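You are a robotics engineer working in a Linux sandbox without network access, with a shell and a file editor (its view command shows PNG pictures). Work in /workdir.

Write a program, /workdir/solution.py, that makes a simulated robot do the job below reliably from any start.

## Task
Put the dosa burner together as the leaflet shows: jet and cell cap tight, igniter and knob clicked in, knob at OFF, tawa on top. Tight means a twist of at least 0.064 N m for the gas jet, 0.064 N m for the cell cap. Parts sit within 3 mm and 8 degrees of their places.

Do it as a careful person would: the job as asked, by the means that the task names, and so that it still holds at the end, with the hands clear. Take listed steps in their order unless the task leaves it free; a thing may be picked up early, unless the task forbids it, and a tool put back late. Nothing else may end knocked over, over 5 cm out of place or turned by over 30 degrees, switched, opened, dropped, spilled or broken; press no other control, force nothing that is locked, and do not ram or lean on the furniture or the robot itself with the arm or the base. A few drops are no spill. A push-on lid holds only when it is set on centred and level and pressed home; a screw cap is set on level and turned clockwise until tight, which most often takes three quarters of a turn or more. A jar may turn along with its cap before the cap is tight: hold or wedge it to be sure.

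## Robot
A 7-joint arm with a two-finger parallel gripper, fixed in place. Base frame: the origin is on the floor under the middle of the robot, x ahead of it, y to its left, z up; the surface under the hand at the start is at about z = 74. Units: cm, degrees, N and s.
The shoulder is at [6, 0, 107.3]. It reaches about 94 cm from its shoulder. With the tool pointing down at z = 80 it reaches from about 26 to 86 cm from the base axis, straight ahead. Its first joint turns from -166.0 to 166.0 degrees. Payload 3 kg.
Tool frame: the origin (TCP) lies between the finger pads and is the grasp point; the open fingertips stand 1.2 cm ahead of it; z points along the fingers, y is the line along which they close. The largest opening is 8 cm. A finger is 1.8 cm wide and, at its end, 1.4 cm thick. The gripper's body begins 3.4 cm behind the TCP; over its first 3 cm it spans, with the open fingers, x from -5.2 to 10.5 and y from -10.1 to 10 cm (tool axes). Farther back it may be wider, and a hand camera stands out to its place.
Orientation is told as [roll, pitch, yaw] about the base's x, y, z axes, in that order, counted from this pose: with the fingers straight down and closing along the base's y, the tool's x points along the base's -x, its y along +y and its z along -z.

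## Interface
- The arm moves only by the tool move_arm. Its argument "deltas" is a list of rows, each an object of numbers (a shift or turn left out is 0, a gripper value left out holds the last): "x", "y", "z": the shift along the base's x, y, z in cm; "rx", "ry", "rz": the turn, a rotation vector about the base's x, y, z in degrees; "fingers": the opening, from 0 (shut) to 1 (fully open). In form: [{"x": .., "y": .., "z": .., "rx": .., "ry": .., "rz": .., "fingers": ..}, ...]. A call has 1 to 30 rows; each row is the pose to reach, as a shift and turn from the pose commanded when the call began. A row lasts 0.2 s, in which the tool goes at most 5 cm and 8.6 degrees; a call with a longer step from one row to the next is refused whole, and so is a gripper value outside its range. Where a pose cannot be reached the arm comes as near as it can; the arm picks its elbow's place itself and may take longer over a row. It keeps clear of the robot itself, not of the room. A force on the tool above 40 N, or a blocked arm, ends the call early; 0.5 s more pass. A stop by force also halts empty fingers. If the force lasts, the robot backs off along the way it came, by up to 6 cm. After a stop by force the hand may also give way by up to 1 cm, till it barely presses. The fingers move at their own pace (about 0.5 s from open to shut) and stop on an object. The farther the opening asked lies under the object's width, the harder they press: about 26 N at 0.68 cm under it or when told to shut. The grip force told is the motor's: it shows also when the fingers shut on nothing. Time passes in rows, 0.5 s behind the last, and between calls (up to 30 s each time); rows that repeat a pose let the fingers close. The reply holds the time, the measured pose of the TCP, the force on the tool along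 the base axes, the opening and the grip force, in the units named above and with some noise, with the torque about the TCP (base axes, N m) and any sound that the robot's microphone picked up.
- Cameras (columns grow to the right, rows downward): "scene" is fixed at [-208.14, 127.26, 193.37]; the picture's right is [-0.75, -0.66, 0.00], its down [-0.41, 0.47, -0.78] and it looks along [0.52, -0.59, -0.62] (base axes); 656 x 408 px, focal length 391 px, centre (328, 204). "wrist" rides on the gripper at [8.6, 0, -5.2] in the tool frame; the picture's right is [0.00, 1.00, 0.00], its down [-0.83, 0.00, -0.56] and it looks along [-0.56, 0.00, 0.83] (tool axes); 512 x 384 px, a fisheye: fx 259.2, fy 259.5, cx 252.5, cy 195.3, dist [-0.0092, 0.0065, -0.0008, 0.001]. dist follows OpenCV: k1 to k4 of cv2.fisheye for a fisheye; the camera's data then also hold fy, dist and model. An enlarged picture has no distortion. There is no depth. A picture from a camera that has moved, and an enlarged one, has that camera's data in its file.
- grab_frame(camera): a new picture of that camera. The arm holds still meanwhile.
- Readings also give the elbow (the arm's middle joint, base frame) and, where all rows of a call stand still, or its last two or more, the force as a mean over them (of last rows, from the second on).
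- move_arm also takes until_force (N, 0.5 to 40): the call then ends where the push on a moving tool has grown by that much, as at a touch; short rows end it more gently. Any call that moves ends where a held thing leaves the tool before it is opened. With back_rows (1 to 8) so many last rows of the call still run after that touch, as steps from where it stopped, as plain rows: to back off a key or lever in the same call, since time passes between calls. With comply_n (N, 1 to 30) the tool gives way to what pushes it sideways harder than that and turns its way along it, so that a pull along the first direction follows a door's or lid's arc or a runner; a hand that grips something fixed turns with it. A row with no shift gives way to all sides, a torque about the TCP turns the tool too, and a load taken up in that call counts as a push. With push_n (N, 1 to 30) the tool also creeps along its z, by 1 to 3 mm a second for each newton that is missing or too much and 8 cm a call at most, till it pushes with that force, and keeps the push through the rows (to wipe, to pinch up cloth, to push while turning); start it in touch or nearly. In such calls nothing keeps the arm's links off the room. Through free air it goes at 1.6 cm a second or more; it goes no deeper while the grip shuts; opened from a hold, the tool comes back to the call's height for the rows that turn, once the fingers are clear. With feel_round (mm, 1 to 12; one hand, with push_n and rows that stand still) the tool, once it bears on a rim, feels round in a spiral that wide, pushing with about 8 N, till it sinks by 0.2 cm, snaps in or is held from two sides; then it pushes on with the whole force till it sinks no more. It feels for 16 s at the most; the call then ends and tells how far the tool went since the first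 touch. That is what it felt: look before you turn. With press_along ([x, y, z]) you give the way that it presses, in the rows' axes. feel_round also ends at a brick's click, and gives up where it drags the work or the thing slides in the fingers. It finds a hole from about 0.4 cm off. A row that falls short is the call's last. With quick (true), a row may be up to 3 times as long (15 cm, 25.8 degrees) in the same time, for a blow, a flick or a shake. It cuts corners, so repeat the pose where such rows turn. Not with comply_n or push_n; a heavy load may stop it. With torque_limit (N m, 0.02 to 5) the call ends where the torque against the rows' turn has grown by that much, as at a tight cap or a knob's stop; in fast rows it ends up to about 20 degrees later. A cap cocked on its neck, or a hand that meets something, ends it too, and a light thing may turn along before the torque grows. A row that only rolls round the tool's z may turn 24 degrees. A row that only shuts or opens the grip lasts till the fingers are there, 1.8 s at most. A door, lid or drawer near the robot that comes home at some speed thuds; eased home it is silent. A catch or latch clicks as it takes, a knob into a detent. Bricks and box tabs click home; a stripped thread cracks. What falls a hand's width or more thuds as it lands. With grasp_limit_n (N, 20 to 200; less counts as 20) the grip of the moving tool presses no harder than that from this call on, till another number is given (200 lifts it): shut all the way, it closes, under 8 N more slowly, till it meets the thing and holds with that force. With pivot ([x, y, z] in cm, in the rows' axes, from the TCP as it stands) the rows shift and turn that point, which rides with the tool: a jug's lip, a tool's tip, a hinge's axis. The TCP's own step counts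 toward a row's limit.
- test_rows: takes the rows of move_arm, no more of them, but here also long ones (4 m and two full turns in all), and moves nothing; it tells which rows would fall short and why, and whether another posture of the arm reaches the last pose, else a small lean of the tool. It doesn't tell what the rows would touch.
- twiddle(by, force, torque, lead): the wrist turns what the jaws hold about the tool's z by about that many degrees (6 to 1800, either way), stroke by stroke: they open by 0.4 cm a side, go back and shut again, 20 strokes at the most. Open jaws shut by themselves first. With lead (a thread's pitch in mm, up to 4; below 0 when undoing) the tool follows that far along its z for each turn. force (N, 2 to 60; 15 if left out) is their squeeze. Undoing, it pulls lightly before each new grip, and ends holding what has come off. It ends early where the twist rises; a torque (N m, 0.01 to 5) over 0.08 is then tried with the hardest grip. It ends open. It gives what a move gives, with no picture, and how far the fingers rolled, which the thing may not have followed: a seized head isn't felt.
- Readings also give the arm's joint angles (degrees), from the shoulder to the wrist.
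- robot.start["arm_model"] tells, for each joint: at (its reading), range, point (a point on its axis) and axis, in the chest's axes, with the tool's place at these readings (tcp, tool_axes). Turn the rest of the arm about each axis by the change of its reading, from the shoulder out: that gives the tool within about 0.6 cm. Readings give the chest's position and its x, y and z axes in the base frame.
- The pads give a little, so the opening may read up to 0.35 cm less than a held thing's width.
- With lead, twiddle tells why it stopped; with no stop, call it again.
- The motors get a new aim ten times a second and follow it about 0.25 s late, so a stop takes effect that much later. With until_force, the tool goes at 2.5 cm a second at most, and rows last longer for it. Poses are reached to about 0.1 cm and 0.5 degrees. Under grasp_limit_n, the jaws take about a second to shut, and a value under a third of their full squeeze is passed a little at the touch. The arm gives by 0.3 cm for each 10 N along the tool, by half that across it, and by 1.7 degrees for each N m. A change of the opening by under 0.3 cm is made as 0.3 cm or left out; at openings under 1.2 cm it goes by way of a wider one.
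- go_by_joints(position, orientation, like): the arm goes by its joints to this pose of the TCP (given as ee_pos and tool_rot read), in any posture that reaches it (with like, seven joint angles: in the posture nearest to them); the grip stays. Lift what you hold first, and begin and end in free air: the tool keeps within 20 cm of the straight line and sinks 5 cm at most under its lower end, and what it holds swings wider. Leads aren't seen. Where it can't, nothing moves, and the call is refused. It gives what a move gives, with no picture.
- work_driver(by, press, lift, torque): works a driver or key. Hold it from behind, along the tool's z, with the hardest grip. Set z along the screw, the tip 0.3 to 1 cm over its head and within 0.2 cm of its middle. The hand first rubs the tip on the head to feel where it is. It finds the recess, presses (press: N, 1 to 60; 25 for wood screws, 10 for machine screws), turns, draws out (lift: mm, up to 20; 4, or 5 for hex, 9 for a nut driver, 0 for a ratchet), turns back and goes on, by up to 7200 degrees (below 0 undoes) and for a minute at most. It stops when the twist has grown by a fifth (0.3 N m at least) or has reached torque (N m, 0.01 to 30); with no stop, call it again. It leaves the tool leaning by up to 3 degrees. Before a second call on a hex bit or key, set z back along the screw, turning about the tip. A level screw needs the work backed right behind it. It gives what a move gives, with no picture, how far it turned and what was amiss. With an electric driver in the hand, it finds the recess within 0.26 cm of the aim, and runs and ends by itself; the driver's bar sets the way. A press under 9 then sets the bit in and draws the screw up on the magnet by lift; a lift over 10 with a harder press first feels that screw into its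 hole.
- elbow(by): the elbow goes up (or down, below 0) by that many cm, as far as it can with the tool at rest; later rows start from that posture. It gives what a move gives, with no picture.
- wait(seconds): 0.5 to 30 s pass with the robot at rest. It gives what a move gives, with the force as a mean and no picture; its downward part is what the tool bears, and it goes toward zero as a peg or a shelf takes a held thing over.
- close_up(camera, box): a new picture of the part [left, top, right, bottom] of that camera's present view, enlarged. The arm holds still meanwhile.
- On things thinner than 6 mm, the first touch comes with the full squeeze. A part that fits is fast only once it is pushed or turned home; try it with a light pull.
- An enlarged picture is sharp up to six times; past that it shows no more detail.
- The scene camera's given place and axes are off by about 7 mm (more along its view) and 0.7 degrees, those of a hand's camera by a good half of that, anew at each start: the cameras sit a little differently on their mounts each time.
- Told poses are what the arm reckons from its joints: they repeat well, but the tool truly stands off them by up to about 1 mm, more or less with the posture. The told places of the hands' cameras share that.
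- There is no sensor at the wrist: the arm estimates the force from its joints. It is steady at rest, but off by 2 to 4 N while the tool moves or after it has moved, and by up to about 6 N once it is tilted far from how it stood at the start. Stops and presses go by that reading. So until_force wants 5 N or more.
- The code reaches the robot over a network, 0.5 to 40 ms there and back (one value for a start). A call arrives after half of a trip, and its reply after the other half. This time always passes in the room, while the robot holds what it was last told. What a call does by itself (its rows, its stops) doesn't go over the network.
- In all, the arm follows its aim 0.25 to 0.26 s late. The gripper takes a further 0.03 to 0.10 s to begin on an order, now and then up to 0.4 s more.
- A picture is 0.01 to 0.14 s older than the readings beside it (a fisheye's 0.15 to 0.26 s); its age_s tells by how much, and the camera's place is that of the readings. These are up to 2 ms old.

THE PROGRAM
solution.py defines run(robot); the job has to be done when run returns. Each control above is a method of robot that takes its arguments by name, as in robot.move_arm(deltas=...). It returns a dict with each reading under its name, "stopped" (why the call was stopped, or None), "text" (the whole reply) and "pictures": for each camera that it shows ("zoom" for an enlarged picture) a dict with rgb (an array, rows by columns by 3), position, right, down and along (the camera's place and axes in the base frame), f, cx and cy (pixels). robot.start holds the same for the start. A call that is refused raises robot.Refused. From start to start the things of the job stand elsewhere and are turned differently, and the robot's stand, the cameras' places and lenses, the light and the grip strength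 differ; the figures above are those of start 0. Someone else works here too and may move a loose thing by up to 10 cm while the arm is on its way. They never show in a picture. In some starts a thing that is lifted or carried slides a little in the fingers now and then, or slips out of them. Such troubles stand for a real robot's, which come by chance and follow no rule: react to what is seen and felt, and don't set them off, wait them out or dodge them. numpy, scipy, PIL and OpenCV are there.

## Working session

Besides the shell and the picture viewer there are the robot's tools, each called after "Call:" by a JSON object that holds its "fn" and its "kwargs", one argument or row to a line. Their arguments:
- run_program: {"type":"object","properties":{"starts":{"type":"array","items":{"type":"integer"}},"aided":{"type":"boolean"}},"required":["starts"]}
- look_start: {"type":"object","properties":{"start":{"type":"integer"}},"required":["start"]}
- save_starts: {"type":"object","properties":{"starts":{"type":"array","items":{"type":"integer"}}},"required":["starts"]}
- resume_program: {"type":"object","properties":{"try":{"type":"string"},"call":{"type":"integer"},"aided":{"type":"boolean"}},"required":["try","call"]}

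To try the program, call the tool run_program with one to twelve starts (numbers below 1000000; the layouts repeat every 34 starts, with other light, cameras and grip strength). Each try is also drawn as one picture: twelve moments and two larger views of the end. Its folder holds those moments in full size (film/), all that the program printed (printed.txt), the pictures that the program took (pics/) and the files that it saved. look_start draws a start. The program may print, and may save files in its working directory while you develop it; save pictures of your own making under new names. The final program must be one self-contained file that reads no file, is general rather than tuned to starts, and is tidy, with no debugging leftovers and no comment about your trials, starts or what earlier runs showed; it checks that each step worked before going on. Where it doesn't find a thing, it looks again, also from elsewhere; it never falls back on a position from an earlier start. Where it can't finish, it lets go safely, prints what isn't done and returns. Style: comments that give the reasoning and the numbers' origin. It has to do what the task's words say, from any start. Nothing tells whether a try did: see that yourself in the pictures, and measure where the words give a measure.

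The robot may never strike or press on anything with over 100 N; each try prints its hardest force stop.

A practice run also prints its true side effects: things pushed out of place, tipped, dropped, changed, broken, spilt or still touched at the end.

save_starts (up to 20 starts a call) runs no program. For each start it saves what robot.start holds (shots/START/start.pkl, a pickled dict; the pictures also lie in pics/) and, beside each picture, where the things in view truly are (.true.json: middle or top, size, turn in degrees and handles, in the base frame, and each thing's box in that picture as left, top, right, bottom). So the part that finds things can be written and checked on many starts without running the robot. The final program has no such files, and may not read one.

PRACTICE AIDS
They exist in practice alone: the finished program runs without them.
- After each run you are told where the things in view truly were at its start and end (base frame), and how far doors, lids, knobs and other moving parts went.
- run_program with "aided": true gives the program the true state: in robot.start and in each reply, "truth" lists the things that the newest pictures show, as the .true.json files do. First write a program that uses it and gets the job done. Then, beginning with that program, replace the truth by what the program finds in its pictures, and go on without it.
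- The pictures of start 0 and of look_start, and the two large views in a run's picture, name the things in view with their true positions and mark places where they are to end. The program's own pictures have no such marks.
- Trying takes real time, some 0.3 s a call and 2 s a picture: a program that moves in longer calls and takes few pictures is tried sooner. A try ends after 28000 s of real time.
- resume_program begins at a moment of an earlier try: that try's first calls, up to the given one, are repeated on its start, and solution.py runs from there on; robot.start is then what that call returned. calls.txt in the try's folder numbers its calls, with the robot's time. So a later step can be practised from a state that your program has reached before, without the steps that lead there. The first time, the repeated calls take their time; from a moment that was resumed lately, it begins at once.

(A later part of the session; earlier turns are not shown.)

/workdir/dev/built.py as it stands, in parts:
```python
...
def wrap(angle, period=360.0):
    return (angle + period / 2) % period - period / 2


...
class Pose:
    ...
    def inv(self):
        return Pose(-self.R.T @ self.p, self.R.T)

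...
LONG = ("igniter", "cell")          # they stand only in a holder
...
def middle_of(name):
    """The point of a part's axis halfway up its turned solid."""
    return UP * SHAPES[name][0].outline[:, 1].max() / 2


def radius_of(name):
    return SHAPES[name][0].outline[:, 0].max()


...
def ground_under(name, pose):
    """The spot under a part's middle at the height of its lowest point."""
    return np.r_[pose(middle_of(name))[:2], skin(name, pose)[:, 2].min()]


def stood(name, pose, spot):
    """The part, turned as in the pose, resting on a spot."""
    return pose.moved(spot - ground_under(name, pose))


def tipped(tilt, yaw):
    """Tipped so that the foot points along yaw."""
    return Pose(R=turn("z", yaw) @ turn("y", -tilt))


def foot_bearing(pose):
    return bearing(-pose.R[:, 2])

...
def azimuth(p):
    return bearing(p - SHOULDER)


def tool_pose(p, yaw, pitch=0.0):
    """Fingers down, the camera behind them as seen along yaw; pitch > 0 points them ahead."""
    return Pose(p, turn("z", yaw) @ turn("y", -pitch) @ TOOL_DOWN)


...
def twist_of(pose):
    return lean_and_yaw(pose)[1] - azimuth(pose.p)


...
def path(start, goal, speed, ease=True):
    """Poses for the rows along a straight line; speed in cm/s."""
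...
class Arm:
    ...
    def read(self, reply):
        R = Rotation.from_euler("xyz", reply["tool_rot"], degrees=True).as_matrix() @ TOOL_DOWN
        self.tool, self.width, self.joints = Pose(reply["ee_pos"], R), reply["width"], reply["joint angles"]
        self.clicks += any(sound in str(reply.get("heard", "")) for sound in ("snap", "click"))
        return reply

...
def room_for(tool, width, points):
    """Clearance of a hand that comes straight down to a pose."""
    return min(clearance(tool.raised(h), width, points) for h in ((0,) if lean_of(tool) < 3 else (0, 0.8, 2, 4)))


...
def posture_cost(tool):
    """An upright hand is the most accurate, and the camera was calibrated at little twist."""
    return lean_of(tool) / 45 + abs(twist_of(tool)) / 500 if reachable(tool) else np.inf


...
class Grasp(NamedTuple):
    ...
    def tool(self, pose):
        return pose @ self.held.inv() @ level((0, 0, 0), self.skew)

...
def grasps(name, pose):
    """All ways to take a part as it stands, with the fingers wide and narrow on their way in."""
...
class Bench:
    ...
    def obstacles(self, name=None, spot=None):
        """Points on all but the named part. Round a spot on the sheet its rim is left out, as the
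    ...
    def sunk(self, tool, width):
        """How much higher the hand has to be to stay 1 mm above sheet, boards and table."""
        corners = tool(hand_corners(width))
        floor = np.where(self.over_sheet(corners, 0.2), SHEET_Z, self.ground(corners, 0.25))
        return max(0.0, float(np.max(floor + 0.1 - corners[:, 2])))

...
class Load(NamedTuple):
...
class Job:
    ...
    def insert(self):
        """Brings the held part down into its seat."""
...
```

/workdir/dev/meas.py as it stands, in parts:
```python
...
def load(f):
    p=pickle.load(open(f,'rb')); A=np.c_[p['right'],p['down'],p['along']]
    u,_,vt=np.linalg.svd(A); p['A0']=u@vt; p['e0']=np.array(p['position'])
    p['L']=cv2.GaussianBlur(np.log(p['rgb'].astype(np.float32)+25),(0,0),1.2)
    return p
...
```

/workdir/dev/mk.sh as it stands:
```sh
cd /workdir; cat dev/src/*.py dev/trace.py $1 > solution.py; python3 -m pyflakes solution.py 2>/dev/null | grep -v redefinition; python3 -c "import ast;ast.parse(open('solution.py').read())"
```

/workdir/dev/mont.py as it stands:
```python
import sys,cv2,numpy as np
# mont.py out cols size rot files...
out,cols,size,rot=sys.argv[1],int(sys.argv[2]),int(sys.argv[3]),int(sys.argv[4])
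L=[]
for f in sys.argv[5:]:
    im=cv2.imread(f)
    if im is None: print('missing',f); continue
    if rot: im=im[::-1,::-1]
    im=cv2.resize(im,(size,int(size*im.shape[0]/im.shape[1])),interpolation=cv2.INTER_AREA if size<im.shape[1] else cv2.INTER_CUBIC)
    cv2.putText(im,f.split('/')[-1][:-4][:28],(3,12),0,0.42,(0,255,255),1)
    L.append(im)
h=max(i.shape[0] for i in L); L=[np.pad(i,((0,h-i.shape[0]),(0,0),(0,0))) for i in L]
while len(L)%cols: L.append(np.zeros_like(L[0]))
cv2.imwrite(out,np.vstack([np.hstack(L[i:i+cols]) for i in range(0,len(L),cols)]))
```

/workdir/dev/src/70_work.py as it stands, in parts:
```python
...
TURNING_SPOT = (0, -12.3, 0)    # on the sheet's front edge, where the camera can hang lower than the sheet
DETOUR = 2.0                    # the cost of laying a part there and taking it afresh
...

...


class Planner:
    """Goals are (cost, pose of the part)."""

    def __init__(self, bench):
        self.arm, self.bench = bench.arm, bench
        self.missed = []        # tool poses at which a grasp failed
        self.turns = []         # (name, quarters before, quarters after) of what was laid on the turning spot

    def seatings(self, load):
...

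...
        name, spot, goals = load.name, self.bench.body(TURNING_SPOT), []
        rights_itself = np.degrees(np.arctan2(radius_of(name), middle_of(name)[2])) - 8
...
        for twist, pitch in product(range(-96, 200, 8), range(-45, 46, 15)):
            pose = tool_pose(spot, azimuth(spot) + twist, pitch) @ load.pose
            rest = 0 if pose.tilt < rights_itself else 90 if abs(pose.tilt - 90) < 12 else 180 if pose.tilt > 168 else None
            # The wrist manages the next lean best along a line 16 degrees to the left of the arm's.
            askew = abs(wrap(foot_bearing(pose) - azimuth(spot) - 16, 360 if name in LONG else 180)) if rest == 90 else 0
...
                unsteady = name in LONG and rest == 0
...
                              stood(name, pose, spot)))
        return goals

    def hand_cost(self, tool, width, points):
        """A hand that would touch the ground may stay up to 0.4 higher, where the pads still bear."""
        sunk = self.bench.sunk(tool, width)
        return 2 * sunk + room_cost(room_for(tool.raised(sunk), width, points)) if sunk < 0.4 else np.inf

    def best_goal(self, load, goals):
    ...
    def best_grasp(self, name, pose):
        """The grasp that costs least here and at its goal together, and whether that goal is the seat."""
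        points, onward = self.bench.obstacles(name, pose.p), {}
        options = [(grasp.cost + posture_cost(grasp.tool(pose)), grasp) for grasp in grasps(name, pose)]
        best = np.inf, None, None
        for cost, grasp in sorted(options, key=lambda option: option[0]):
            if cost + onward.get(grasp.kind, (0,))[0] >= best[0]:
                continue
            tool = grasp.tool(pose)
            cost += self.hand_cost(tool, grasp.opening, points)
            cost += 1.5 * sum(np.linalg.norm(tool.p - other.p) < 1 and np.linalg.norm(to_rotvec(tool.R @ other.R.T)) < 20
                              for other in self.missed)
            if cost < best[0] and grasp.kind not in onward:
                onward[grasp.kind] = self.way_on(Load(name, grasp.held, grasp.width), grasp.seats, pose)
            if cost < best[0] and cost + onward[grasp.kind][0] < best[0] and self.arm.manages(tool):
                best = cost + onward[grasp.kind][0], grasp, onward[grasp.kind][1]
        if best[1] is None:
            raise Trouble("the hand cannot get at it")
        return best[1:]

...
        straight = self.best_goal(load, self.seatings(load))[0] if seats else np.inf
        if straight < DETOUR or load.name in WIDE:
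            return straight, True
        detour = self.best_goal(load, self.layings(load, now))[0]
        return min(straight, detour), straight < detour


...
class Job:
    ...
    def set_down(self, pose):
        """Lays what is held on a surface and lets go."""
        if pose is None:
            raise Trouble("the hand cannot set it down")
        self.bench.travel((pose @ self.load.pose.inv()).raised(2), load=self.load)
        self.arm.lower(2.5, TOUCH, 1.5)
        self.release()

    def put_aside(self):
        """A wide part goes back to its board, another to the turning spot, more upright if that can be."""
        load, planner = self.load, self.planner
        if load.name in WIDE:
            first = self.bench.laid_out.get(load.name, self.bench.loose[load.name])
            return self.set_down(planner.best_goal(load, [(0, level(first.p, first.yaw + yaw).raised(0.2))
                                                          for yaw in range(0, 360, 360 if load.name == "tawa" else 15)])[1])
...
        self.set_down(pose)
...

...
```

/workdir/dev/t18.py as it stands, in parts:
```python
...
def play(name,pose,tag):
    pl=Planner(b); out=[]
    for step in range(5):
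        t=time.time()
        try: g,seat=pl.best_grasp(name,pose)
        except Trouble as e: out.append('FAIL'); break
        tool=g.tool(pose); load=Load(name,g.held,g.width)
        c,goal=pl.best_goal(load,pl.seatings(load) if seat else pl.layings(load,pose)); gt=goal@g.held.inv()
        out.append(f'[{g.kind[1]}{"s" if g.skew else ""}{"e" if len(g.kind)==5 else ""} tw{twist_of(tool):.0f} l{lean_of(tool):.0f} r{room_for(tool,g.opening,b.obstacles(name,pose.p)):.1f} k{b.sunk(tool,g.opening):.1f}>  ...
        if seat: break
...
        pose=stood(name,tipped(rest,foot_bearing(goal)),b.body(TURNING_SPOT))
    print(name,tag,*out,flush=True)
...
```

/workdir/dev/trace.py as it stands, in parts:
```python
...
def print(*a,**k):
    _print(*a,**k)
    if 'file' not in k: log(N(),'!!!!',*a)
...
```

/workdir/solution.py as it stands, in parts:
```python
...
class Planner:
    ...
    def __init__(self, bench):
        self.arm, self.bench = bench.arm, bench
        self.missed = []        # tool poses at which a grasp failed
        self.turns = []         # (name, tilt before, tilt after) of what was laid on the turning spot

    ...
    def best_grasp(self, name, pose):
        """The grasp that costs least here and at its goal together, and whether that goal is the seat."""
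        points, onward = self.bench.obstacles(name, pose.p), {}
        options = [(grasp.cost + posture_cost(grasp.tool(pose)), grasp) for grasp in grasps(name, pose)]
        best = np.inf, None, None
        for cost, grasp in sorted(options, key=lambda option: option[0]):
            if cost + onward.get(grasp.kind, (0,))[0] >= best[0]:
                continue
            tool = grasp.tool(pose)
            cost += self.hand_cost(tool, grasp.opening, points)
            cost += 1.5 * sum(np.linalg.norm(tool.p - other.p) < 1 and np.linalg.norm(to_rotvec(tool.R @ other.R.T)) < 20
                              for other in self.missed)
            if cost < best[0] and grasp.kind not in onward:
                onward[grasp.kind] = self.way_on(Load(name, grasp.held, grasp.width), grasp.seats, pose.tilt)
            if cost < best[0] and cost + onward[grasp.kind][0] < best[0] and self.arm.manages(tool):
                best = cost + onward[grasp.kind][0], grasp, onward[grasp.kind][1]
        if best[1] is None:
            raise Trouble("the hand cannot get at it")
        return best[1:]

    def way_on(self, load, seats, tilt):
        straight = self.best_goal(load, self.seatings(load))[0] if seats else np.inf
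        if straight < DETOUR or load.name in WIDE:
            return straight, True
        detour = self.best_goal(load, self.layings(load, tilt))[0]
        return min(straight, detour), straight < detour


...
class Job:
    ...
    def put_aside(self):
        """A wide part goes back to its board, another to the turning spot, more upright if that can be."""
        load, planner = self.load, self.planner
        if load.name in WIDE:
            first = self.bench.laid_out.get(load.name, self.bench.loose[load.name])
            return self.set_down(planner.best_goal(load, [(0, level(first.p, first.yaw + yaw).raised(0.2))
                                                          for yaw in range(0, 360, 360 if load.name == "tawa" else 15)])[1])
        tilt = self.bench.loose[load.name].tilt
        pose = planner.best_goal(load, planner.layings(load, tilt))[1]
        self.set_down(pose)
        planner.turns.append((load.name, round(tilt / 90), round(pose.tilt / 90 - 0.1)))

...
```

```bash
cd /workdir; python3 - <<'EOF'
p='/workdir/dev/src/70_work.py'; s=open(p).read()
i=s.index('    def layings(self'); j=s.index('    def hand_cost(')
s=s[:i]+'''    def layings(self, load, now):
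        """Poses on the turning spot for a part that is taken at the pose now. The hand leans 45 degrees
        either way, so each visit can turn the part a quarter further towards standing."""
        name, spot, goals = load.name, self.bench.body(TURNING_SPOT), []
        rights_itself = np.degrees(np.arctan2(radius_of(name), middle_of(name)[2])) - 8
        there = np.linalg.norm(ground_under(name, now) - spot) < 2.5
        for twist, pitch in product(range(-96, 200, 8), range(-45, 46, 15)):
            pose = tool_pose(spot, azimuth(spot) + twist, pitch) @ load.pose
            rest = 0 if pose.tilt < rights_itself else 90 if abs(pose.tilt - 90) < 12 else 180 if pose.tilt > 168 else None
            # The wrist manages the next lean best along a line 16 degrees to the left of the arm's.
            askew = abs(wrap(foot_bearing(pose) - azimuth(spot) - 16, 360 if name in LONG else 180)) if rest == 90 else 0
            if rest is not None and rest < now.tilt + 45 and askew < 10:
                no_gain = (there and abs(rest - now.tilt) < 20) + self.turns.count((name, quarters(now), quarters(pose)))
                unsteady = name in LONG and rest == 0
                goals.append((DETOUR + rest / 30 + abs(pose.tilt - rest) / 30 + askew / 40 + 2 * no_gain + 8 * unsteady,
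                              stood(name, pose, spot)))
        return goals

'''+s[j:]
s=s.replace('''class Planner:''','''def quarters(pose):
    """0 for a part that stands, 1 for one that lies, 2 for one on its head."""
    return int((pose.tilt + 40) // 90)


class Planner:''')
s=s.replace('# (name, tilt before, tilt after) of','# (name, quarters before, quarters after) of')
s=s.replace('grasp.seats, pose.tilt)','grasp.seats, pose)').replace('def way_on(self, load, seats, tilt):','def way_on(self, load, seats, now):').replace('self.layings(load, tilt))[0]','self.layings(load, now))[0]')
s=s.replace('''        tilt = self.bench.loose[load.name].tilt
        pose = planner.best_goal(load, planner.layings(load, tilt))[1]
        self.set_down(pose)
        planner.turns.append((load.name, round(tilt / 90), round(pose.tilt / 90 - 0.1)))''','''        before = self.bench.loose[load.name]
        pose = planner.best_goal(load, planner.layings(load, before))[1]
        self.set_down(pose)
        planner.turns.append((load.name, quarters(before), quarters(pose)))''')
open(p,'w').write(s)
p='/workdir/dev/t18.py'; s=open(p).read()
s=s.replace('pl.layings(load,pose.tilt)','pl.layings(load,pose)').replace("rest=round(goal.tilt/90-.1)*90; pl.turns.append((name,round(pose.tilt/90),rest//90))","rest=quarters(goal)*90; pl.turns.append((name,quarters(pose),rest//90))")
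open(p,'w').write(s)
EOF
python3 dev/t18.py runs/027_start3 2 | grep -E "^(jet|igniter|top|cell|cap) (asis|board|sheet)" | sed 's/ k0.0//g; s/ [0-9]s\]/]/g'; bash dev/mk.sh
```

```text
jet asis [15 tw81 l15 r0.4> 0 tw-0 l15 c2.3] [0 tw1 l0 r2.6> SEAT tw4 l0 c0.1]
jet board90 [90s tw36 l0 r-0.2> 90 tw16 l0 c5.1] [45 tw16 l45 r1.4> 0 tw-0 l45 c3.0] [0 tw1 l0 r2.6> SEAT tw4 l0 c0.1]
jet board180 [165 tw90 l15 r0.4> 180 tw-0 l15 c8.3] [135 tw-3 l45 r2.2> 90 tw16 l45 c6.1] [45 tw16 l45 r1.4> 0 tw-0 l45 c3.0] [0 tw1 l0 r2.6> SEAT tw4 l0 c0.1]
jet sheet0 [0 tw3 l0 r2.6> SEAT tw4 l0 c0.1]
jet sheet90 [45 tw191 l45 r0.8> 0 tw0 l45 c3.0] [0 tw-5 l0 r2.7> SEAT tw4 l0 c0.1]
jet sheet180 [135 tw0 l45 r1.1> 90 tw16 l45 c6.1] [45 tw16 l45 r1.4> 0 tw0 l45 c3.0] [0 tw-5 l0 r2.7> SEAT tw4 l0 c0.1]
igniter asis [105 tw-3 l15 r0.1> 90 tw16 l15 c5.5] [45 tw16 l45 r1.5> SEAT tw-18 l45 c1.1]
igniter board90 [90s tw11 l0 r-0.1> 90 tw16 l0 c5.2] [45 tw16 l45 r1.5> SEAT tw-18 l45 c1.1]
igniter sheet90 [90s tw121 l0 r0.5> 90 tw16 l0 c5.1] [45 tw16 l45 r1.5> SEAT tw-18 l45 c1.1]
top asis [0 tw21 l0 r2.6> SEAT tw4 l0 c0.4]
top board90 [45 tw-6 l45 r3.0> 0 tw0 l45 c3.1] [0 tw3 l0 r1.5> SEAT tw4 l0 c0.4]
top board180 [135 tw0 l45 r3.0> 90 tw16 l45 c6.1] [75 tw16 l15 r1.9> 30 tw0 l45 c4.1] [0 tw-0 l0 r1.6> SEAT tw4 l0 c0.4]
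top sheet0 [0 tw-75 l0 r1.1> SEAT tw4 l0 c0.4]
top sheet90 [45 tw68 l45 r1.3> 0 tw0 l45 c3.1] [0 tw3 l0 r1.5> SEAT tw4 l0 c0.4]
top sheet180 [135 tw85 l45 r1.2> 90 tw16 l45 c6.1] [75 tw16 l15 r1.9> 30 tw0 l45 c4.1] [0 tw-0 l0 r1.6> SEAT tw4 l0 c0.4]
cell asis [0 tw1 l0 r2.2> SEAT tw-1 l0 c0.2]
cell board90 [45 tw-45 l45 r0.1> SEAT tw1 l45 c1.2]
cell sheet90 [1.33e tw86 l0 r0.9> 90 tw-72 l15 c9.6] [45 tw19 l45 r1.0> SEAT tw-6 l45 c1.2]
cap asis [0 tw110 l0 r1.1> SEAT tw1 l0 c0.1]
cap board90 [90 tw105 l0 r1.1> 45 tw-0 l45 c4.5] [0 tw-0 l0 r2.2> SEAT tw1 l0 c0.1]
cap board180 [180 tw117 l0 r1.0> 180 tw-0 l0 c8.0] [135 tw135 l45 r1.0> 90 tw16 l45 c6.1] [75 tw16 l15 r2.0> 30 tw-0 l45 c4.0] [0 tw-0 l0 r2.2> SEAT tw1 l0 c0.1]
cap sheet0 [0 tw67 l0 r1.1> SEAT tw1 l0 c0.1]
cap sheet90 [90s tw56 l0 r0.5> 45 tw-0 l45 c4.5] [0 tw-0 l0 r2.2> SEAT tw1 l0 c0.1]
cap sheet180 [135 tw-95 l45 r1.2> 90 tw16 l45 c6.1] [75 tw16 l15 r2.0> 30 tw-0 l45 c4.0] [0 tw-0 l0 r2.2> SEAT tw1 l0 c0.1]
```

```bash
cd /workdir; cat > dev/t19.py <<'EOF'
import sys,time; sys.path.insert(0,'dev'); from lib import *
vs,b,d=ldd(sorted(glob.glob('runs/027_start3/d*_exam_top.pkl'))[0])
pl=Planner(b)
for name in ('top',):
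    spot=b.body(TURNING_SPOT); pose=stood(name,tipped(90,azimuth(spot)+16),spot); pts=b.obstacles(name,pose.p)
    for g in grasps(name,pose):
        if g.spare>1 and g.kind[1]<=75:
            t=g.tool(pose); L=Load(name,g.held,g.width); c,goal=pl.best_goal(L,pl.layings(L,pose))
            print(g.kind,f'tw {twist_of(t):.0f} post {posture_cost(t):.2f} hand {pl.hand_cost(t,g.opening,pts):.2f} sunk {b.sunk(t,g.opening):.2f} goal {c:.2f}',goal and round(goal.tilt),goal and round(room_for(goal@g.held.inv(),g.width+.9,pts),2))
EOF
python3 dev/t19.py
```

```text
(4.09, 45, 0, 0) tw 196 post 1.39 hand 0.08 sunk 0.00 goal 3.05 0 1.95
(4.09, 45, 180, 0) tw 16 post 1.03 hand 0.08 sunk 0.00 goal 3.22 15 1.91
(4.09, 60, 0, 0) tw 196 post 1.06 hand 0.06 sunk 0.00 goal 3.72 30 1.91
(4.09, 60, 180, 0) tw 16 post 0.70 hand 0.06 sunk 0.00 goal 3.74 30 1.63
(4.09, 75, 0, 0) tw 196 post 0.73 hand 0.06 sunk 0.00 goal 4.06 30 1.86
(4.09, 75, 180, 0) tw 16 post 0.37 hand 0.06 sunk 0.00 goal 4.23 45 1.75
```

```bash
cd /workdir; sed -i 's|abs(pose.tilt - rest) / 30|abs(pose.tilt - rest) / 20|' dev/src/70_work.py; bash dev/mk.sh; wc -l solution.py
```

```text
1988 solution.py
```

Call:
{"fn": "run_program", "kwargs": {
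  "starts": [0,5,8],
  "aided": true
}}

```text
start 0: the program ran to its end; ended at 862 s after 515 calls; force stops 0; side effects: none; picture: runs/028_start0/film.png
truly, at the start (base frame, cm): steel burner body middle [49.6, 39.7, 78.7], turned -45.0 degrees; drip pan middle [14.9, 59.9, 75.7], turned -131.0 degrees; burner cup middle [38.5, 57.0, 76.3], turned -46.0 degrees; flame ring middle [32.4, 51.0, 75.8], turned -46.0 degrees; burner top middle [29.7, 43.3, 75.7], turned 43.0 degrees; round pan stand middle [33.2, 73.1, 78.0], turned -46.0 degrees; igniter cell middle [74.2, 8.6, 77.5], turned -40.0 degrees; black iron tawa middle [71.5, 20.2, 77.4], turned -130.0 degrees; gas jet middle [29.1, 55.0, 75.7], turned -41.0 degrees; spark igniter middle [44.4, 67.2, 75.6], turned 65.0 degrees; gas knob middle [68.9, 3.3, 76.2], turned -40.0 degrees; cell cap middle [56.6, 14.9, 75.9], turned -40.0 degrees; parts board middle [71.1, 19.7, 75.1], turned -40.0 degrees
truly, at the end (base frame, cm): steel burner body middle [49.6, 39.7, 78.7], turned -45.0 degrees; drip pan middle [50.6, 40.7, 81.9], turned -44.0 degrees; round pan stand middle [50.5, 40.8, 84.2], turned -134.0 degrees; black iron tawa middle [51.2, 34.1, 89.6], turned -83.0 degrees; gas knob middle [46.9, 26.9, 82.7], turned -45.0 degrees; cell cap middle [36.8, 37.1, 82.1], turned -106.0 degrees
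cup: it is no longer where it was
the burner is assembled

start 5: the program ran to its end; ended at 902 s after 529 calls; force stops 0; side effects: none; picture: runs/028_start5/film.png
truly, at the start (base frame, cm): steel burner body middle [54.4, 36.8, 78.7], turned -42.0 degrees; drip pan middle [23.0, 59.3, 75.7], turned -37.0 degrees; burner cup middle [45.3, 55.6, 76.3], turned -45.0 degrees; flame ring middle [39.2, 49.5, 75.8], turned -45.0 degrees; burner top middle [32.3, 39.9, 75.7], turned -19.0 degrees; round pan stand middle [39.7, 71.6, 78.0], turned -45.0 degrees; igniter cell middle [80.0, 10.6, 77.5], turned -46.0 degrees; black iron tawa middle [78.6, 22.4, 77.4], turned -136.0 degrees; gas jet middle [36.2, 56.6, 75.7], turned 92.0 degrees; spark igniter middle [49.6, 64.2, 75.6], turned 52.0 degrees; gas knob middle [74.2, 5.9, 76.2], turned -46.0 degrees; cell cap middle [63.2, 18.7, 75.9], turned -46.0 degrees; parts board middle [78.1, 22.0, 75.1], turned -46.0 degrees
truly, at the end (base frame, cm): steel burner body middle [54.4, 36.8, 78.7], turned -42.0 degrees; drip pan middle [55.4, 37.9, 81.9], turned -41.0 degrees; round pan stand middle [55.4, 37.8, 84.2], turned -132.0 degrees; black iron tawa middle [56.3, 31.4, 89.6], turned -82.0 degrees; gas knob middle [52.5, 23.9, 82.7], turned -42.0 degrees; cell cap middle [41.8, 33.5, 82.1], turned -131.0 degrees
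cap: it sits too askew in the fingers to be screwed on
tawa: it is no longer where it was
the burner is assembled

start 8: the program ran to its end; ended at 1098 s after 628 calls; force stops 0; side effects: none; picture: runs/028_start8/film.png
truly, at the start (base frame, cm): steel burner body middle [46.5, 36.7, 78.7], turned -46.0 degrees; drip pan middle [11.6, 54.9, 75.7], turned -113.0 degrees; burner cup middle [35.2, 52.0, 76.3], turned -44.0 degrees; flame ring middle [25.5, 44.9, 75.8], turned 66.0 degrees; burner top middle [20.2, 39.0, 75.7], turned -178.0 degrees; round pan stand middle [29.3, 67.9, 78.0], turned -44.0 degrees; igniter cell middle [69.2, 4.6, 77.5], turned -45.0 degrees; black iron tawa middle [67.4, 16.3, 77.4], turned -135.0 degrees; gas knob middle [63.5, -0.3, 76.2], turned -45.0 degrees; cell cap middle [52.2, 12.2, 75.9], turned -45.0 degrees; parts board middle [67.0, 15.9, 75.1], turned -45.0 degrees
truly, at the end (base frame, cm): steel burner body middle [46.4, 36.7, 78.7], turned -46.0 degrees; drip pan middle [47.4, 37.7, 81.9], turned -45.0 degrees; round pan stand middle [47.4, 37.7, 84.2], turned -135.0 degrees; black iron tawa middle [47.8, 30.9, 89.6], turned -85.0 degrees; gas knob middle [43.5, 23.9, 82.7], turned -46.0 degrees; cell cap middle [33.6, 34.3, 82.1], turned -119.0 degrees
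cell: the fingers shut to 2.1 cm, not 1.3
cell: the fingers shut to 2.1 cm, not 1.3
cell: the fingers shut to 2.0 cm, not 1.3
cell: the fingers shut to 2.0 cm, not 1.3
the burner is assembled
```

```bash
cd /workdir; cut -c1-200 runs/028_start8/trace.txt | grep -v twiddle
```

```text
19 body True (array([47.51, 37.6 , 81.25]), -46.3) [ 0.03 -0.06 -0.04  0.27 -0.05 -0.2 ] [-0.02 -0.04]
26 survey ring[-20. -11.] cup[-19.   1.] top[-20. -19.] jet[-24.  -2.] knob[ 38. -15.] tawa[29.  6.] stand[-34.   8.] igniter[-17.  10.] cap[ 21. -14.] pan[-37. -14.] cell[39. -7.] MISSING set() board
33 exam jet [-23.88  -1.52  -6.22] tilt 2.5 yaw 46.2 m 0.33 w 3.5 T [-23.8  -1.5  -6.2] 0 2 twist 3 cpu 4 
      grasp (15, 180) twist -94 lean 15 open 2.9 cost 0.0 room 1.01 sunk 0.00 SPOT cpu 0
39 look2 jet [ 0.    0.   -0.03] m 0.51
50   lower True [  0.04 -12.29  -0.04] tilt 0.1 yaw 115.9 twist 0 lean 15
61 exam jet [ -0.01 -12.38   0.07] tilt 3.1 yaw -73.9 m 0.41 w 4.4 T [  0.1 -12.2  -0. ] 0 72 twist 4 cpu 3 
      grasp (0, 0) twist -1 lean 0 open 2.9 cost 0.0 room 2.65 sunk 0.00 seat cpu 0
64 look2 jet [0.   0.   0.01] m 0.33
74 inhand jet  [ 0.01 -0.04  0.05] [-0.05  1.15 -0.03] m 0.37 w 1.5
78   lower True [0.04 0.08 2.17] tilt 0.1 yaw -75.0 twist -3 lean 1
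90 exam jet [ 0.02 -0.03  1.57] tilt 1.4 yaw 46.3 m 0.46 w 5.0 T [ 0.1 -0.   1.5] 0 -32 twist 3 cpu 1 SEATED
90 ===== jet True t=217
97 exam pan [-37.23 -14.13  -6.24] tilt 0.5 yaw -68.2 m 0.45 w 8.3 T [-37.3 -14.   -6.2] 0 -67 twist 3 cpu 1 
      grasp (0, 0) twist -99 lean 0 open 7.1 cost 0.0 room 3.00 sunk 0.00 seat cpu 0
100 look2 pan [ 0.02 -0.04  0.03] m 0.38
111 inhand pan  [ 0.03 -0.03 -0.03] [-0.06 -0.25  0.11] m 0.34 w 5.6
115   lower True [-0.08  0.03 -0.03] tilt 0.2 yaw 0.1 twist 12 lean 0
126 exam pan [-0.03  0.05 -0.03] tilt 0.3 yaw 1.2 m 0.37 w 6.4 T [-0.   0.1 -0. ] 0 1 twist 3 cpu 1 SEATED
126 ===== pan True t=260
133 exam igniter [-17.36  10.76  -5.71] tilt 90.4 yaw -161.3 m 0.45 w 4.5 T [-15.7  11.4  -6.3] 91 -67 twist 2 cpu 1 
      holder igniter [-19.55  10.09  -6.25]
      grasp (120, 180) twist 96 lean 30 open 2.5 cost 0.0 room 0.80 sunk 0.02 SPOT cpu 0
140 look2 igniter [-0.1  -0.03  0.01] m 0.65
152   lower True [ -0.41 -10.57   0.63] tilt 90.1 yaw 104.0 twist 16 lean 30
163 exam igniter [ -0.38 -10.56   0.49] tilt 89.7 yaw 103.4 m 0.52 w 5.2 T [  0.1 -12.2  -0.2] 90 -166 twist 4 cpu 1 
      grasp (45, 180) twist 16 lean 45 open 2.5 cost 0.0 room 1.79 sunk 0.02 seat cpu 0
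174 look2 igniter [0.06 0.   0.07] m 0.31
186 inhand igniter  [-0.01 -0.02 -0.05] [ 0.04 -0.53  0.03] m 0.67 w 1.05
190   lower False [0.   4.27 0.4 ] tilt 0.1 yaw 90.0 twist 1 lean 45
201   MOVED cup [-18.72   0.76  -6.33] tilt 0.0 yaw 46.3 -> [-18.97   1.05  -6.26] tilt 0.0 yaw 46.3 T [-18.8   1.   -6.2] 0 2
201 exam igniter [-0.    4.18  0.21] tilt 1.0 yaw 90.0 m 0.55 w 5.9 T [0.1 4.3 0.2] 0 101 twist 3 cpu 1 SEATED
207   lower True tips 2.93 twist 1 lean 0
      208 move_arm {'push_n': 15} [50.62, 40.62, 85.22] [-0.8, -3.1, 14.2] snap 
217 exam igniter [0.03 4.08 0.1 ] tilt 3.9 yaw 90.0 m 0.57 w 6.1 T [0.1 4.3 0. ] 0 101 twist 2 cpu 1 SEATED
217 ===== igniter True t=358
224 exam cup [-18.91   1.02  -6.31] tilt 0.4 yaw -73.7 m 0.42 w 6.4 T [-18.8   1.   -6.2] 0 2 twist 3 cpu 17 
      grasp (0, 0) twist -92 lean 0 open 7.1 cost 0.0 room 0.93 sunk 0.00 seat cpu 0
227 look2 cup [ 0.03  0.   -0.02] m 0.48
237 inhand cup  [ 0.   -0.02 -0.05] [ 0.06 -0.53 -0.  ] m 0.38 w 5.67
241   lower True [-0.01 -0.05  0.59] tilt 0.4 yaw 0.1 twist 0 lean 1
252 exam cup [-0.01 -0.05  0.55] tilt 1.1 yaw 0.1 m 0.50 w 7.6 T [0.  0.1 0.5] 0 76 twist 3 cpu 3 SEATED
252 ===== cup True t=415
259 exam ring [-20.42 -11.01  -6.21] tilt 2.2 yaw -73.7 m 0.36 w 4.5 T [-20.5 -10.9  -6.2] 0 112 twist 3 cpu 11 
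      grasp (0, 0) twist -81 lean 0 open 7.2 cost 0.0 room 1.27 sunk 0.00 seat cpu 0
262 look2 ring [-0.04  0.    0.01] m 0.46
272 inhand ring  [ 0.01 -0.02 -0.03] [-0.03 -0.44 -0.02] m 0.38 w 5.77
276   lower True [-0.04 -0.01  2.46] tilt 0.3 yaw -15.1 twist 2 lean 0
287 exam ring [-0.04 -0.01  2.46] tilt 0.3 yaw -15.1 m 0.38 w 4.8 T [-0.   0.   2.5] 0 170 twist 3 cpu 2 SEATED
287 ===== ring True t=467
294 exam top [-19.79 -18.92  -6.16] tilt 2.6 yaw 166.2 m 0.38 w 3.7 T [-19.8 -18.8  -6.2] 0 -132 twist 4 cpu 6 
      grasp (0, 0) twist -45 lean 0 open 5.5 cost 0.0 room 2.10 sunk 0.00 seat cpu 0
297 look2 top [ 0.04 -0.01  0.03] m 0.38
307 inhand top  [ 0.02 -0.04 -0.01] [-0.18  0.18 -0.01] m 0.30 w 4.09
311   lower True [ 0.02 -0.    3.63] tilt 0.2 yaw 179.8 twist -4 lean 0
322 exam top [ 0.05 -0.01  3.61] tilt 1.9 yaw 179.8 m 0.60 w 6.0 T [0.1 0.  3.5] 0 -119 twist 3 cpu 2 SEATED
322 ===== top True t=512
329 exam cell [38.91 -7.15 -6.26] tilt 0.8 yaw 46.3 m 0.54 w 5.8 T [39.  -7.2 -6.2] 0 1 twist 3 cpu 0 
      holder cell [38.93 -7.12 -6.25]
      grasp (0, 0) twist 3 lean 0 open 2.7 cost 0.0 room 2.20 sunk 0.00 seat cpu 0
332 look2 cell [-0.01  0.    0.02] m 0.69
343 inhand cell  [ 0.03 -0.03  0.  ] [-0.38 -0.18 -0.01] m 0.52 w 1.29
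      body  [-0.    0.04] 0.33 n 128
347   lower True [ -7.18 -12.31   0.7 ] tilt 0.2 yaw 90.2 twist -1 lean 0
      348 move_arm {'push_n': 9, 'feel_round': 2, 'press_along': [0, 0, -1]} [33.74, 34.22, 83.06] [0.0, 0.4, 0.9]  stopped in row 5: it sank and bears again, or is held from two sides; the commanded 
360 exam cell [ -6.95 -12.72  -3.48] tilt 2.9 yaw 46.2 m 0.40 w 3.1 T [ -7.  -12.4  -3.7] 0 44 twist 4 cpu 1 SEATED
      grasp (0, 0) twist 35 lean 0 open 2.7 cost 0.0 room 0.30 sunk 0.19 seat cpu 0
363 look2 cell [ 0.11  0.1  -0.1 ] m 0.47
370 !!!! cell: the fingers shut to 2.1 cm, not 1.3
380 exam cell [ -6.99 -12.54  -3.52] tilt 2.1 yaw 46.2 m 0.40 w 2.9 T [ -7.  -12.3  -3.7] 0 44 twist 4 cpu 1 SEATED
      grasp (0, 0) twist 58 lean 0 open 2.7 cost 0.0 room 0.31 sunk 0.22 seat cpu 0
383 look2 cell [ 0.07  0.11 -0.15] m 0.47
390 !!!! cell: the fingers shut to 2.1 cm, not 1.3
400 exam cell [ -6.98 -12.32  -3.67] tilt 0.7 yaw 46.3 m 0.41 w 2.9 T [ -6.9 -12.2  -3.7] 0 44 twist 4 cpu 1 SEATED
      grasp (0, 0) twist 88 lean 0 open 2.7 cost 0.0 room 0.31 sunk 0.37 seat cpu 0
403 look2 cell [-0.01 -0.02  0.03] m 0.47
410 !!!! cell: the fingers shut to 2.0 cm, not 1.3
420 exam cell [ -6.95 -12.67  -3.48] tilt 3.6 yaw 46.2 m 0.41 w 3.0 T [ -6.9 -12.2  -3.7] 0 44 twist 4 cpu 0 SEATED
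      grasp (30, 0) twist 45 lean 30 open 2.7 cost 0.0 room 0.31 sunk 0.19 seat cpu 1
429 look2 cell [ 0.15  0.12 -0.06] m 0.33
436 !!!! cell: the fingers shut to 2.0 cm, not 1.3
      441 go_by_joints [49.5, -24.4, 1.2, 136.0, 0.5, 68.6, -0.8] -> [49.4, -24.2, 1.3, 135.8, 0.6, 68.6, -0.3]
448 exam cell [ -6.88 -12.26  -3.62] tilt 1.1 yaw 46.3 m 0.43 w 3.1 T [ -6.9 -12.2  -3.7] 0 44 twist 4 cpu 1 SEATED
448 ===== cell True t=657
455 exam cap [ 21.66 -14.12  -6.19] tilt 2.9 yaw 45.4 m 0.33 w 3.4 T [ 21.8 -14.1  -6.2] 0 1 twist 3 cpu 4 
      grasp (0, 0) twist -25 lean 0 open 4.1 cost 0.0 room 1.15 sunk 0.00 seat cpu 0
458 look2 cap [-0.01  0.01 -0.  ] m 0.39
468 inhand cap  [-0.09 -0.04  0.07] [ 0.09 -0.36 -0.01] m 0.44 w 2.73
      body  [-0.    0.01] 0.32 n 132
472   lower True [ -7.19 -12.32   0.6 ] tilt 0.3 yaw 104.8 twist -3 lean 1
      body  [0. 0.] 0.19 n 27
485 exam cap [ -6.86 -12.49   0.01] tilt 1.5 yaw 46.1 m 0.35 w 3.7 T [ -6.9 -12.4  -0. ] 0 -72 twist 4 cpu 1 SEATED
      body  [0. 0.] 0.18 n 27
501 exam cap [ -7.11 -12.41  -0.05] tilt 1.3 yaw 46.8 m 0.34 w 3.6 T [ -7.1 -12.3  -0. ] 0 -73 twist 4 cpu 1 SEATED
501 ===== cap True t=935
508 exam knob [ 38.43 -14.65  -6.13] tilt 2.3 yaw 1.8 m 0.46 w 7.1 T [ 38.6 -14.6  -6.2] 0 1 twist 3 cpu 2 
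      grasp (0, 0) twist 46 lean 0 open 2.5 cost 0.0 room 0.93 sunk 0.00 seat cpu 0
511 look2 knob [0.01 0.03 0.09] m 0.54
522 inhand knob  [-0.   -0.06 -0.02] [-0.3   2.22  0.42] m 0.54 w 1.12
526   lower True [  7.26 -12.34   0.91] tilt 0.3 yaw 0.3 twist 12 lean 2
      527 move_arm {'push_n': 9, 'feel_round': 2, 'press_along': [0, 0, -1]} [43.45, 23.9, 83.72] [3.1, 0.5, 1.8] snap stopped in row 5: it sank and bears again, or is held from two sides; the command
      body  [0. 0.] 0.21 n 16
539 exam knob [  7.12 -12.45   0.28] tilt 2.7 yaw -0.4 m 0.49 w 7.8 T [  7.2 -12.4   0.2] 0 0 twist 4 cpu 3 SEATED
545   lower True tips 2.62 twist 11 lean 0
      546 move_arm {'push_n': 15} [43.58, 23.96, 85.06] [-2.7, -2.1, 16.0]  
      547 move_arm {'push_n': 23} [43.59, 23.97, 85.06] [-4.6, -3.0, 22.7]  
      548 move_arm {'push_n': 30} [43.6, 23.98, 85.06] [-6.4, -4.3, 29.5]  
      body  [0. 0.] 0.24 n 17
558 exam knob [  7.13 -12.45   0.26] tilt 1.9 yaw -0.6 m 0.52 w 8.3 T [  7.2 -12.4   0.2] 0 0 twist 4 cpu 4 SEATED
558 ===== knob True t=1004
565 exam stand [-34.37   7.63  -6.21] tilt 0.3 yaw 91.8 m 0.48 w 9.1 T [-34.4   7.7  -6.2] 0 2 twist 2 cpu 1 
      grasp (0, 0) twist 18 lean 0 open 2.0 cost 0.0 room 3.00 sunk 0.00 seat cpu 0
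568 look2 stand [0.   0.   0.04] m 0.55
579 inhand stand  [-0.07 -0.05 -0.02] [-0.16 -0.11  0.56] m 0.46 w 0.59
      body  [-0.15 -0.1 ] 0.57 n 415
583   lower True [ 0.06 -0.02  0.02] tilt 0.2 yaw 0.4 twist -40 lean 0
594 exam stand [ 0.04 -0.01  0.02] tilt 0.5 yaw 90.5 m 0.44 w 8.2 T [ 0.1  0.1 -0. ] 0 -89 twist 3 cpu 4 SEATED
594 ===== stand True t=1051
601 exam tawa [29.19  6.38 -6.19] tilt 0.6 yaw -89.0 m 0.49 w 4.5 T [29.2  6.4 -6.2] 0 -89 twist 3 cpu 0 
      grasp (8,) twist 33 lean 8 open 3.6 cost 0.0 room 3.00 sunk 0.00 seat cpu 0
604 look2 tawa [-0.   -0.    0.06] m 0.14
617   lower True [-0.02  0.09  6.37] tilt 1.2 yaw -39.1 twist 64 lean 9
628 exam tawa [ 0.04 -0.14  6.01] tilt 0.8 yaw -39.3 m 0.55 w 5.1 T [ 0.1 -0.3  6. ] 0 -39 twist 4 cpu 1 SEATED
628 ===== tawa True t=1098
628 !!!! the burner is assembled
real 1415.8248438835144 cpu 120.82645996
```

```bash
cd /workdir; for s in 0 5; do echo == $s; grep -B3 -A8 '!!!!' runs/028_start$s/trace.txt | cut -c1-190; grep -E "survey|go_by|widebody|body " runs/028_start$s/trace.txt | cut -c1-260; done
```

```text
== 0
190 exam cup [-20.07   3.13  -6.34] tilt 0.5 yaw 44.8 m 0.53 w 8.3 T [-19.9   3.   -6.2] 0 -1 twist 3 cpu 2 
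      grasp (0, 0) twist -81 lean 0 open 7.1 cost 0.0 room 0.77 sunk 0.00 seat cpu 0
193 look2 cup [-0.    0.01 -0.08] m 0.02
193 !!!! cup: it is no longer where it was
202 exam cup [-22.65   3.46  -1.05] tilt 149.1 yaw -44.8 m 0.06 w 0.5 T [-25.6   0.2  -6.2] 0 -1 twist 2 cpu 14 
202 LOST cup [-20.07   3.13  -6.34]
205 spots cup 0.36[-25.7   0.2  -6.3]0 0.11[-7.4 13.3 -4.4]90 0.08[-2.3 14.  -4.4]90 0.08[-10.7   2.2   2.9]90 T [-25.6   0.2  -6.2] 0 -1 cpu 4
212 exam cup [-25.74   0.26  -6.31] tilt 0.7 yaw 44.8 m 0.52 w 8.1 T [-25.6   0.2  -6.2] 0 -1 twist 3 cpu 2 
      grasp (0, 0) twist -3 lean 0 open 7.1 cost 0.0 room 1.17 sunk 0.00 seat cpu 0
215 look2 cup [-0.   -0.01 -0.04] m 0.47
225 inhand cup  [ 0.04 -0.01  0.  ] [-0.11  0.01  0.01] m 0.35 w 5.77
229   lower True [-0.   -0.01  0.56] tilt 0.2 yaw 22.5 twist -2 lean 0
--
504   lower True [-0.08 -0.07  6.29] tilt 1.4 yaw -38.8 twist 65 lean 9
515 exam tawa [-0.11 -0.1   5.99] tilt 0.3 yaw -38.4 m 0.46 w 4.3 T [ 0.1 -0.2  6. ] 0 -38 twist 3 cpu 1 SEATED
515 ===== tawa True t=862
515 !!!! the burner is assembled
real 1095.163414478302 cpu 115.928179346
19 body True (array([50.51, 40.8 , 81.25]), -44.7) [-0.35  0.16 -0.34  0.37 -0.09  0.95] [ 0.02 -0.02]
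26 survey ring[-20.  -5.] top[-17. -13.] knob[ 39. -14.] jet[-25.  -5.] cup[-20.   3.] cap[ 23. -14.] igniter[-23.  16.] pan[-39. -11.] tawa[29.  7.] stand[-35.  11.] cell[39. -6.] MISSING set() boards [29.41 -0.37] 5.0 [-30.09   1.41] -0.5 cpu 22
      body  [0. 0.] 0.18 n 26
== 5
      grasp (0, 0) twist 115 lean 0 open 4.1 cost 0.0 room 1.04 sunk 0.00 seat cpu 0
337 look2 cap [-0.01  0.01  0.01] m 0.38
348 inhand cap  [-0.05 -0.02  0.34] [ 0.02 -0.16  0.05] m 0.43 w 2.72
348 !!!! cap: it sits too askew in the fingers to be screwed on
353   lower True [ -0.08 -12.26   0.04] tilt 0.2 yaw 66.3 twist 0 lean 0
364 exam cap [ -0.26 -12.31  -0.09] tilt 4.3 yaw 163.6 m 0.39 w 4.1 T [ -0.2 -12.4  -0. ] 0 -102 twist 4 cpu 4 
      grasp (0, 0) twist 8 lean 4 open 4.1 cost 0.0 room 2.11 sunk 0.06 seat cpu 0
367 look2 cap [-0.08 -0.01  0.04] m 0.41
377 inhand cap  [-0.08 -0.01  0.05] [-0.14 -0.98  0.  ] m 0.42 w 2.8
381   lower True [ -7.17 -12.36   0.39] tilt 0.2 yaw 165.1 twist 1 lean 1
      382 twiddle 360.0 83.13 None 
      383 twiddle 360.0 83.02 None 
--
490 exam tawa [27.98 10.92 -6.24] tilt 0.5 yaw -94.0 m 0.48 w 4.4 T [27.9 11.  -6.2] 0 -93 twist 2 cpu 0 
      grasp (8,) twist 28 lean 8 open 3.6 cost 0.0 room 3.00 sunk 0.00 seat cpu 0
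493 look2 tawa [0.   0.   0.02] m 0.12
493 !!!! tawa: it is no longer where it was
502 exam tawa [27.97 10.91 -6.21] tilt 0.4 yaw -94.0 m 0.47 w 4.2 T [27.9 11.  -6.2] 0 -93 twist 2 cpu 0 
      grasp (8,) twist 28 lean 8 open 3.6 cost 0.0 room 3.00 sunk 0.00 seat cpu 0
505 look2 tawa [-0.    0.01  0.05] m 0.15
518   lower True [-0.07  0.    6.25] tilt 1.1 yaw -38.9 twist 72 lean 9
529 exam tawa [-0.11  0.1   5.95] tilt 0.5 yaw -39.5 m 0.48 w 4.4 T [-0.2  0.1  6. ] 0 -39 twist 3 cpu 1 SEATED
529 ===== tawa True t=902
529 !!!! the burner is assembled
real 1121.7119524478912 cpu 132.44499988
19 body True (array([55.42, 37.81, 81.25]), -42.9) [ 0.19  0.08  0.16 -0.17 -0.02 -0.38] [-0.02 -0.04]
26 survey cap[19. -9.] ring[-20.  -3.] top[-18. -14.] jet[-27.   1.] pan[-38.  -6.] cell[37. -3.] cup[-19.   6.] tawa[28. 11.] knob[ 35. -11.] igniter[-22.  13.] stand[-34.  14.] MISSING set() boards [27.66  3.8 ] -4.1 [-29.36   4.55] -2.9 cpu 15
      body  [ 0.16 -0.14] 0.57 n 138
      body  [0. 0.] 0.14 n 31
      body  [0.05 0.18] 0.60 n 82
      body  [0. 0.] 0.15 n 16
      body  [0. 0.] 0.19 n 17
      body  [-0.11 -0.18] 0.57 n 271
```

```bash
cd /workdir; grep -h "body True (" runs/027_start{0,5,8}/trace.txt | cut -c1-120; python3 dev/mont.py dev/m.png 4 420 0 runs/028_start5/d493_look2_tawa.jpg runs/028_start8/d604_look2_tawa.jpg runs/028_start8/d343_in_cell.jpg runs/028_start8/d360_exam_cell.jpg runs/028_start8/d033_exam_jet.jpg runs/028_start8/d259_exam_ring.jpg runs/028_start8/d455_exam_cap.jpg runs/028_start8/d217_exam_igniter.jpg
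```

```text
19 body True (array([50.52, 40.8 , 81.25]), -44.8) [-0.31  0.17 -0.32  0.37 -0.08  0.94] [ 0.02 -0.02]
19 body True (array([55.33, 37.89, 81.25]), -41.7) [ 0.18  0.67 -0.85 -0.36 -0.03 -0.37] [-0.02 -0.04]
357 body True (array([55.29, 37.78, 81.25]), -45.7) [ 0.18  0.67 -0.85 -0.36 -0.03 -0.37] [-0.02 -0.04]
390 body True (array([55.58, 38.67, 81.25]), -39.4) [ 0.18  0.67 -0.85 -0.36 -0.03 -0.37] [-0.02 -0.04]
19 body True (array([47.48, 37.62, 81.25]), -46.0) [ 0.07 -0.05 -0.26  0.28 -0.04 -0.21] [-0.02 -0.04]
```

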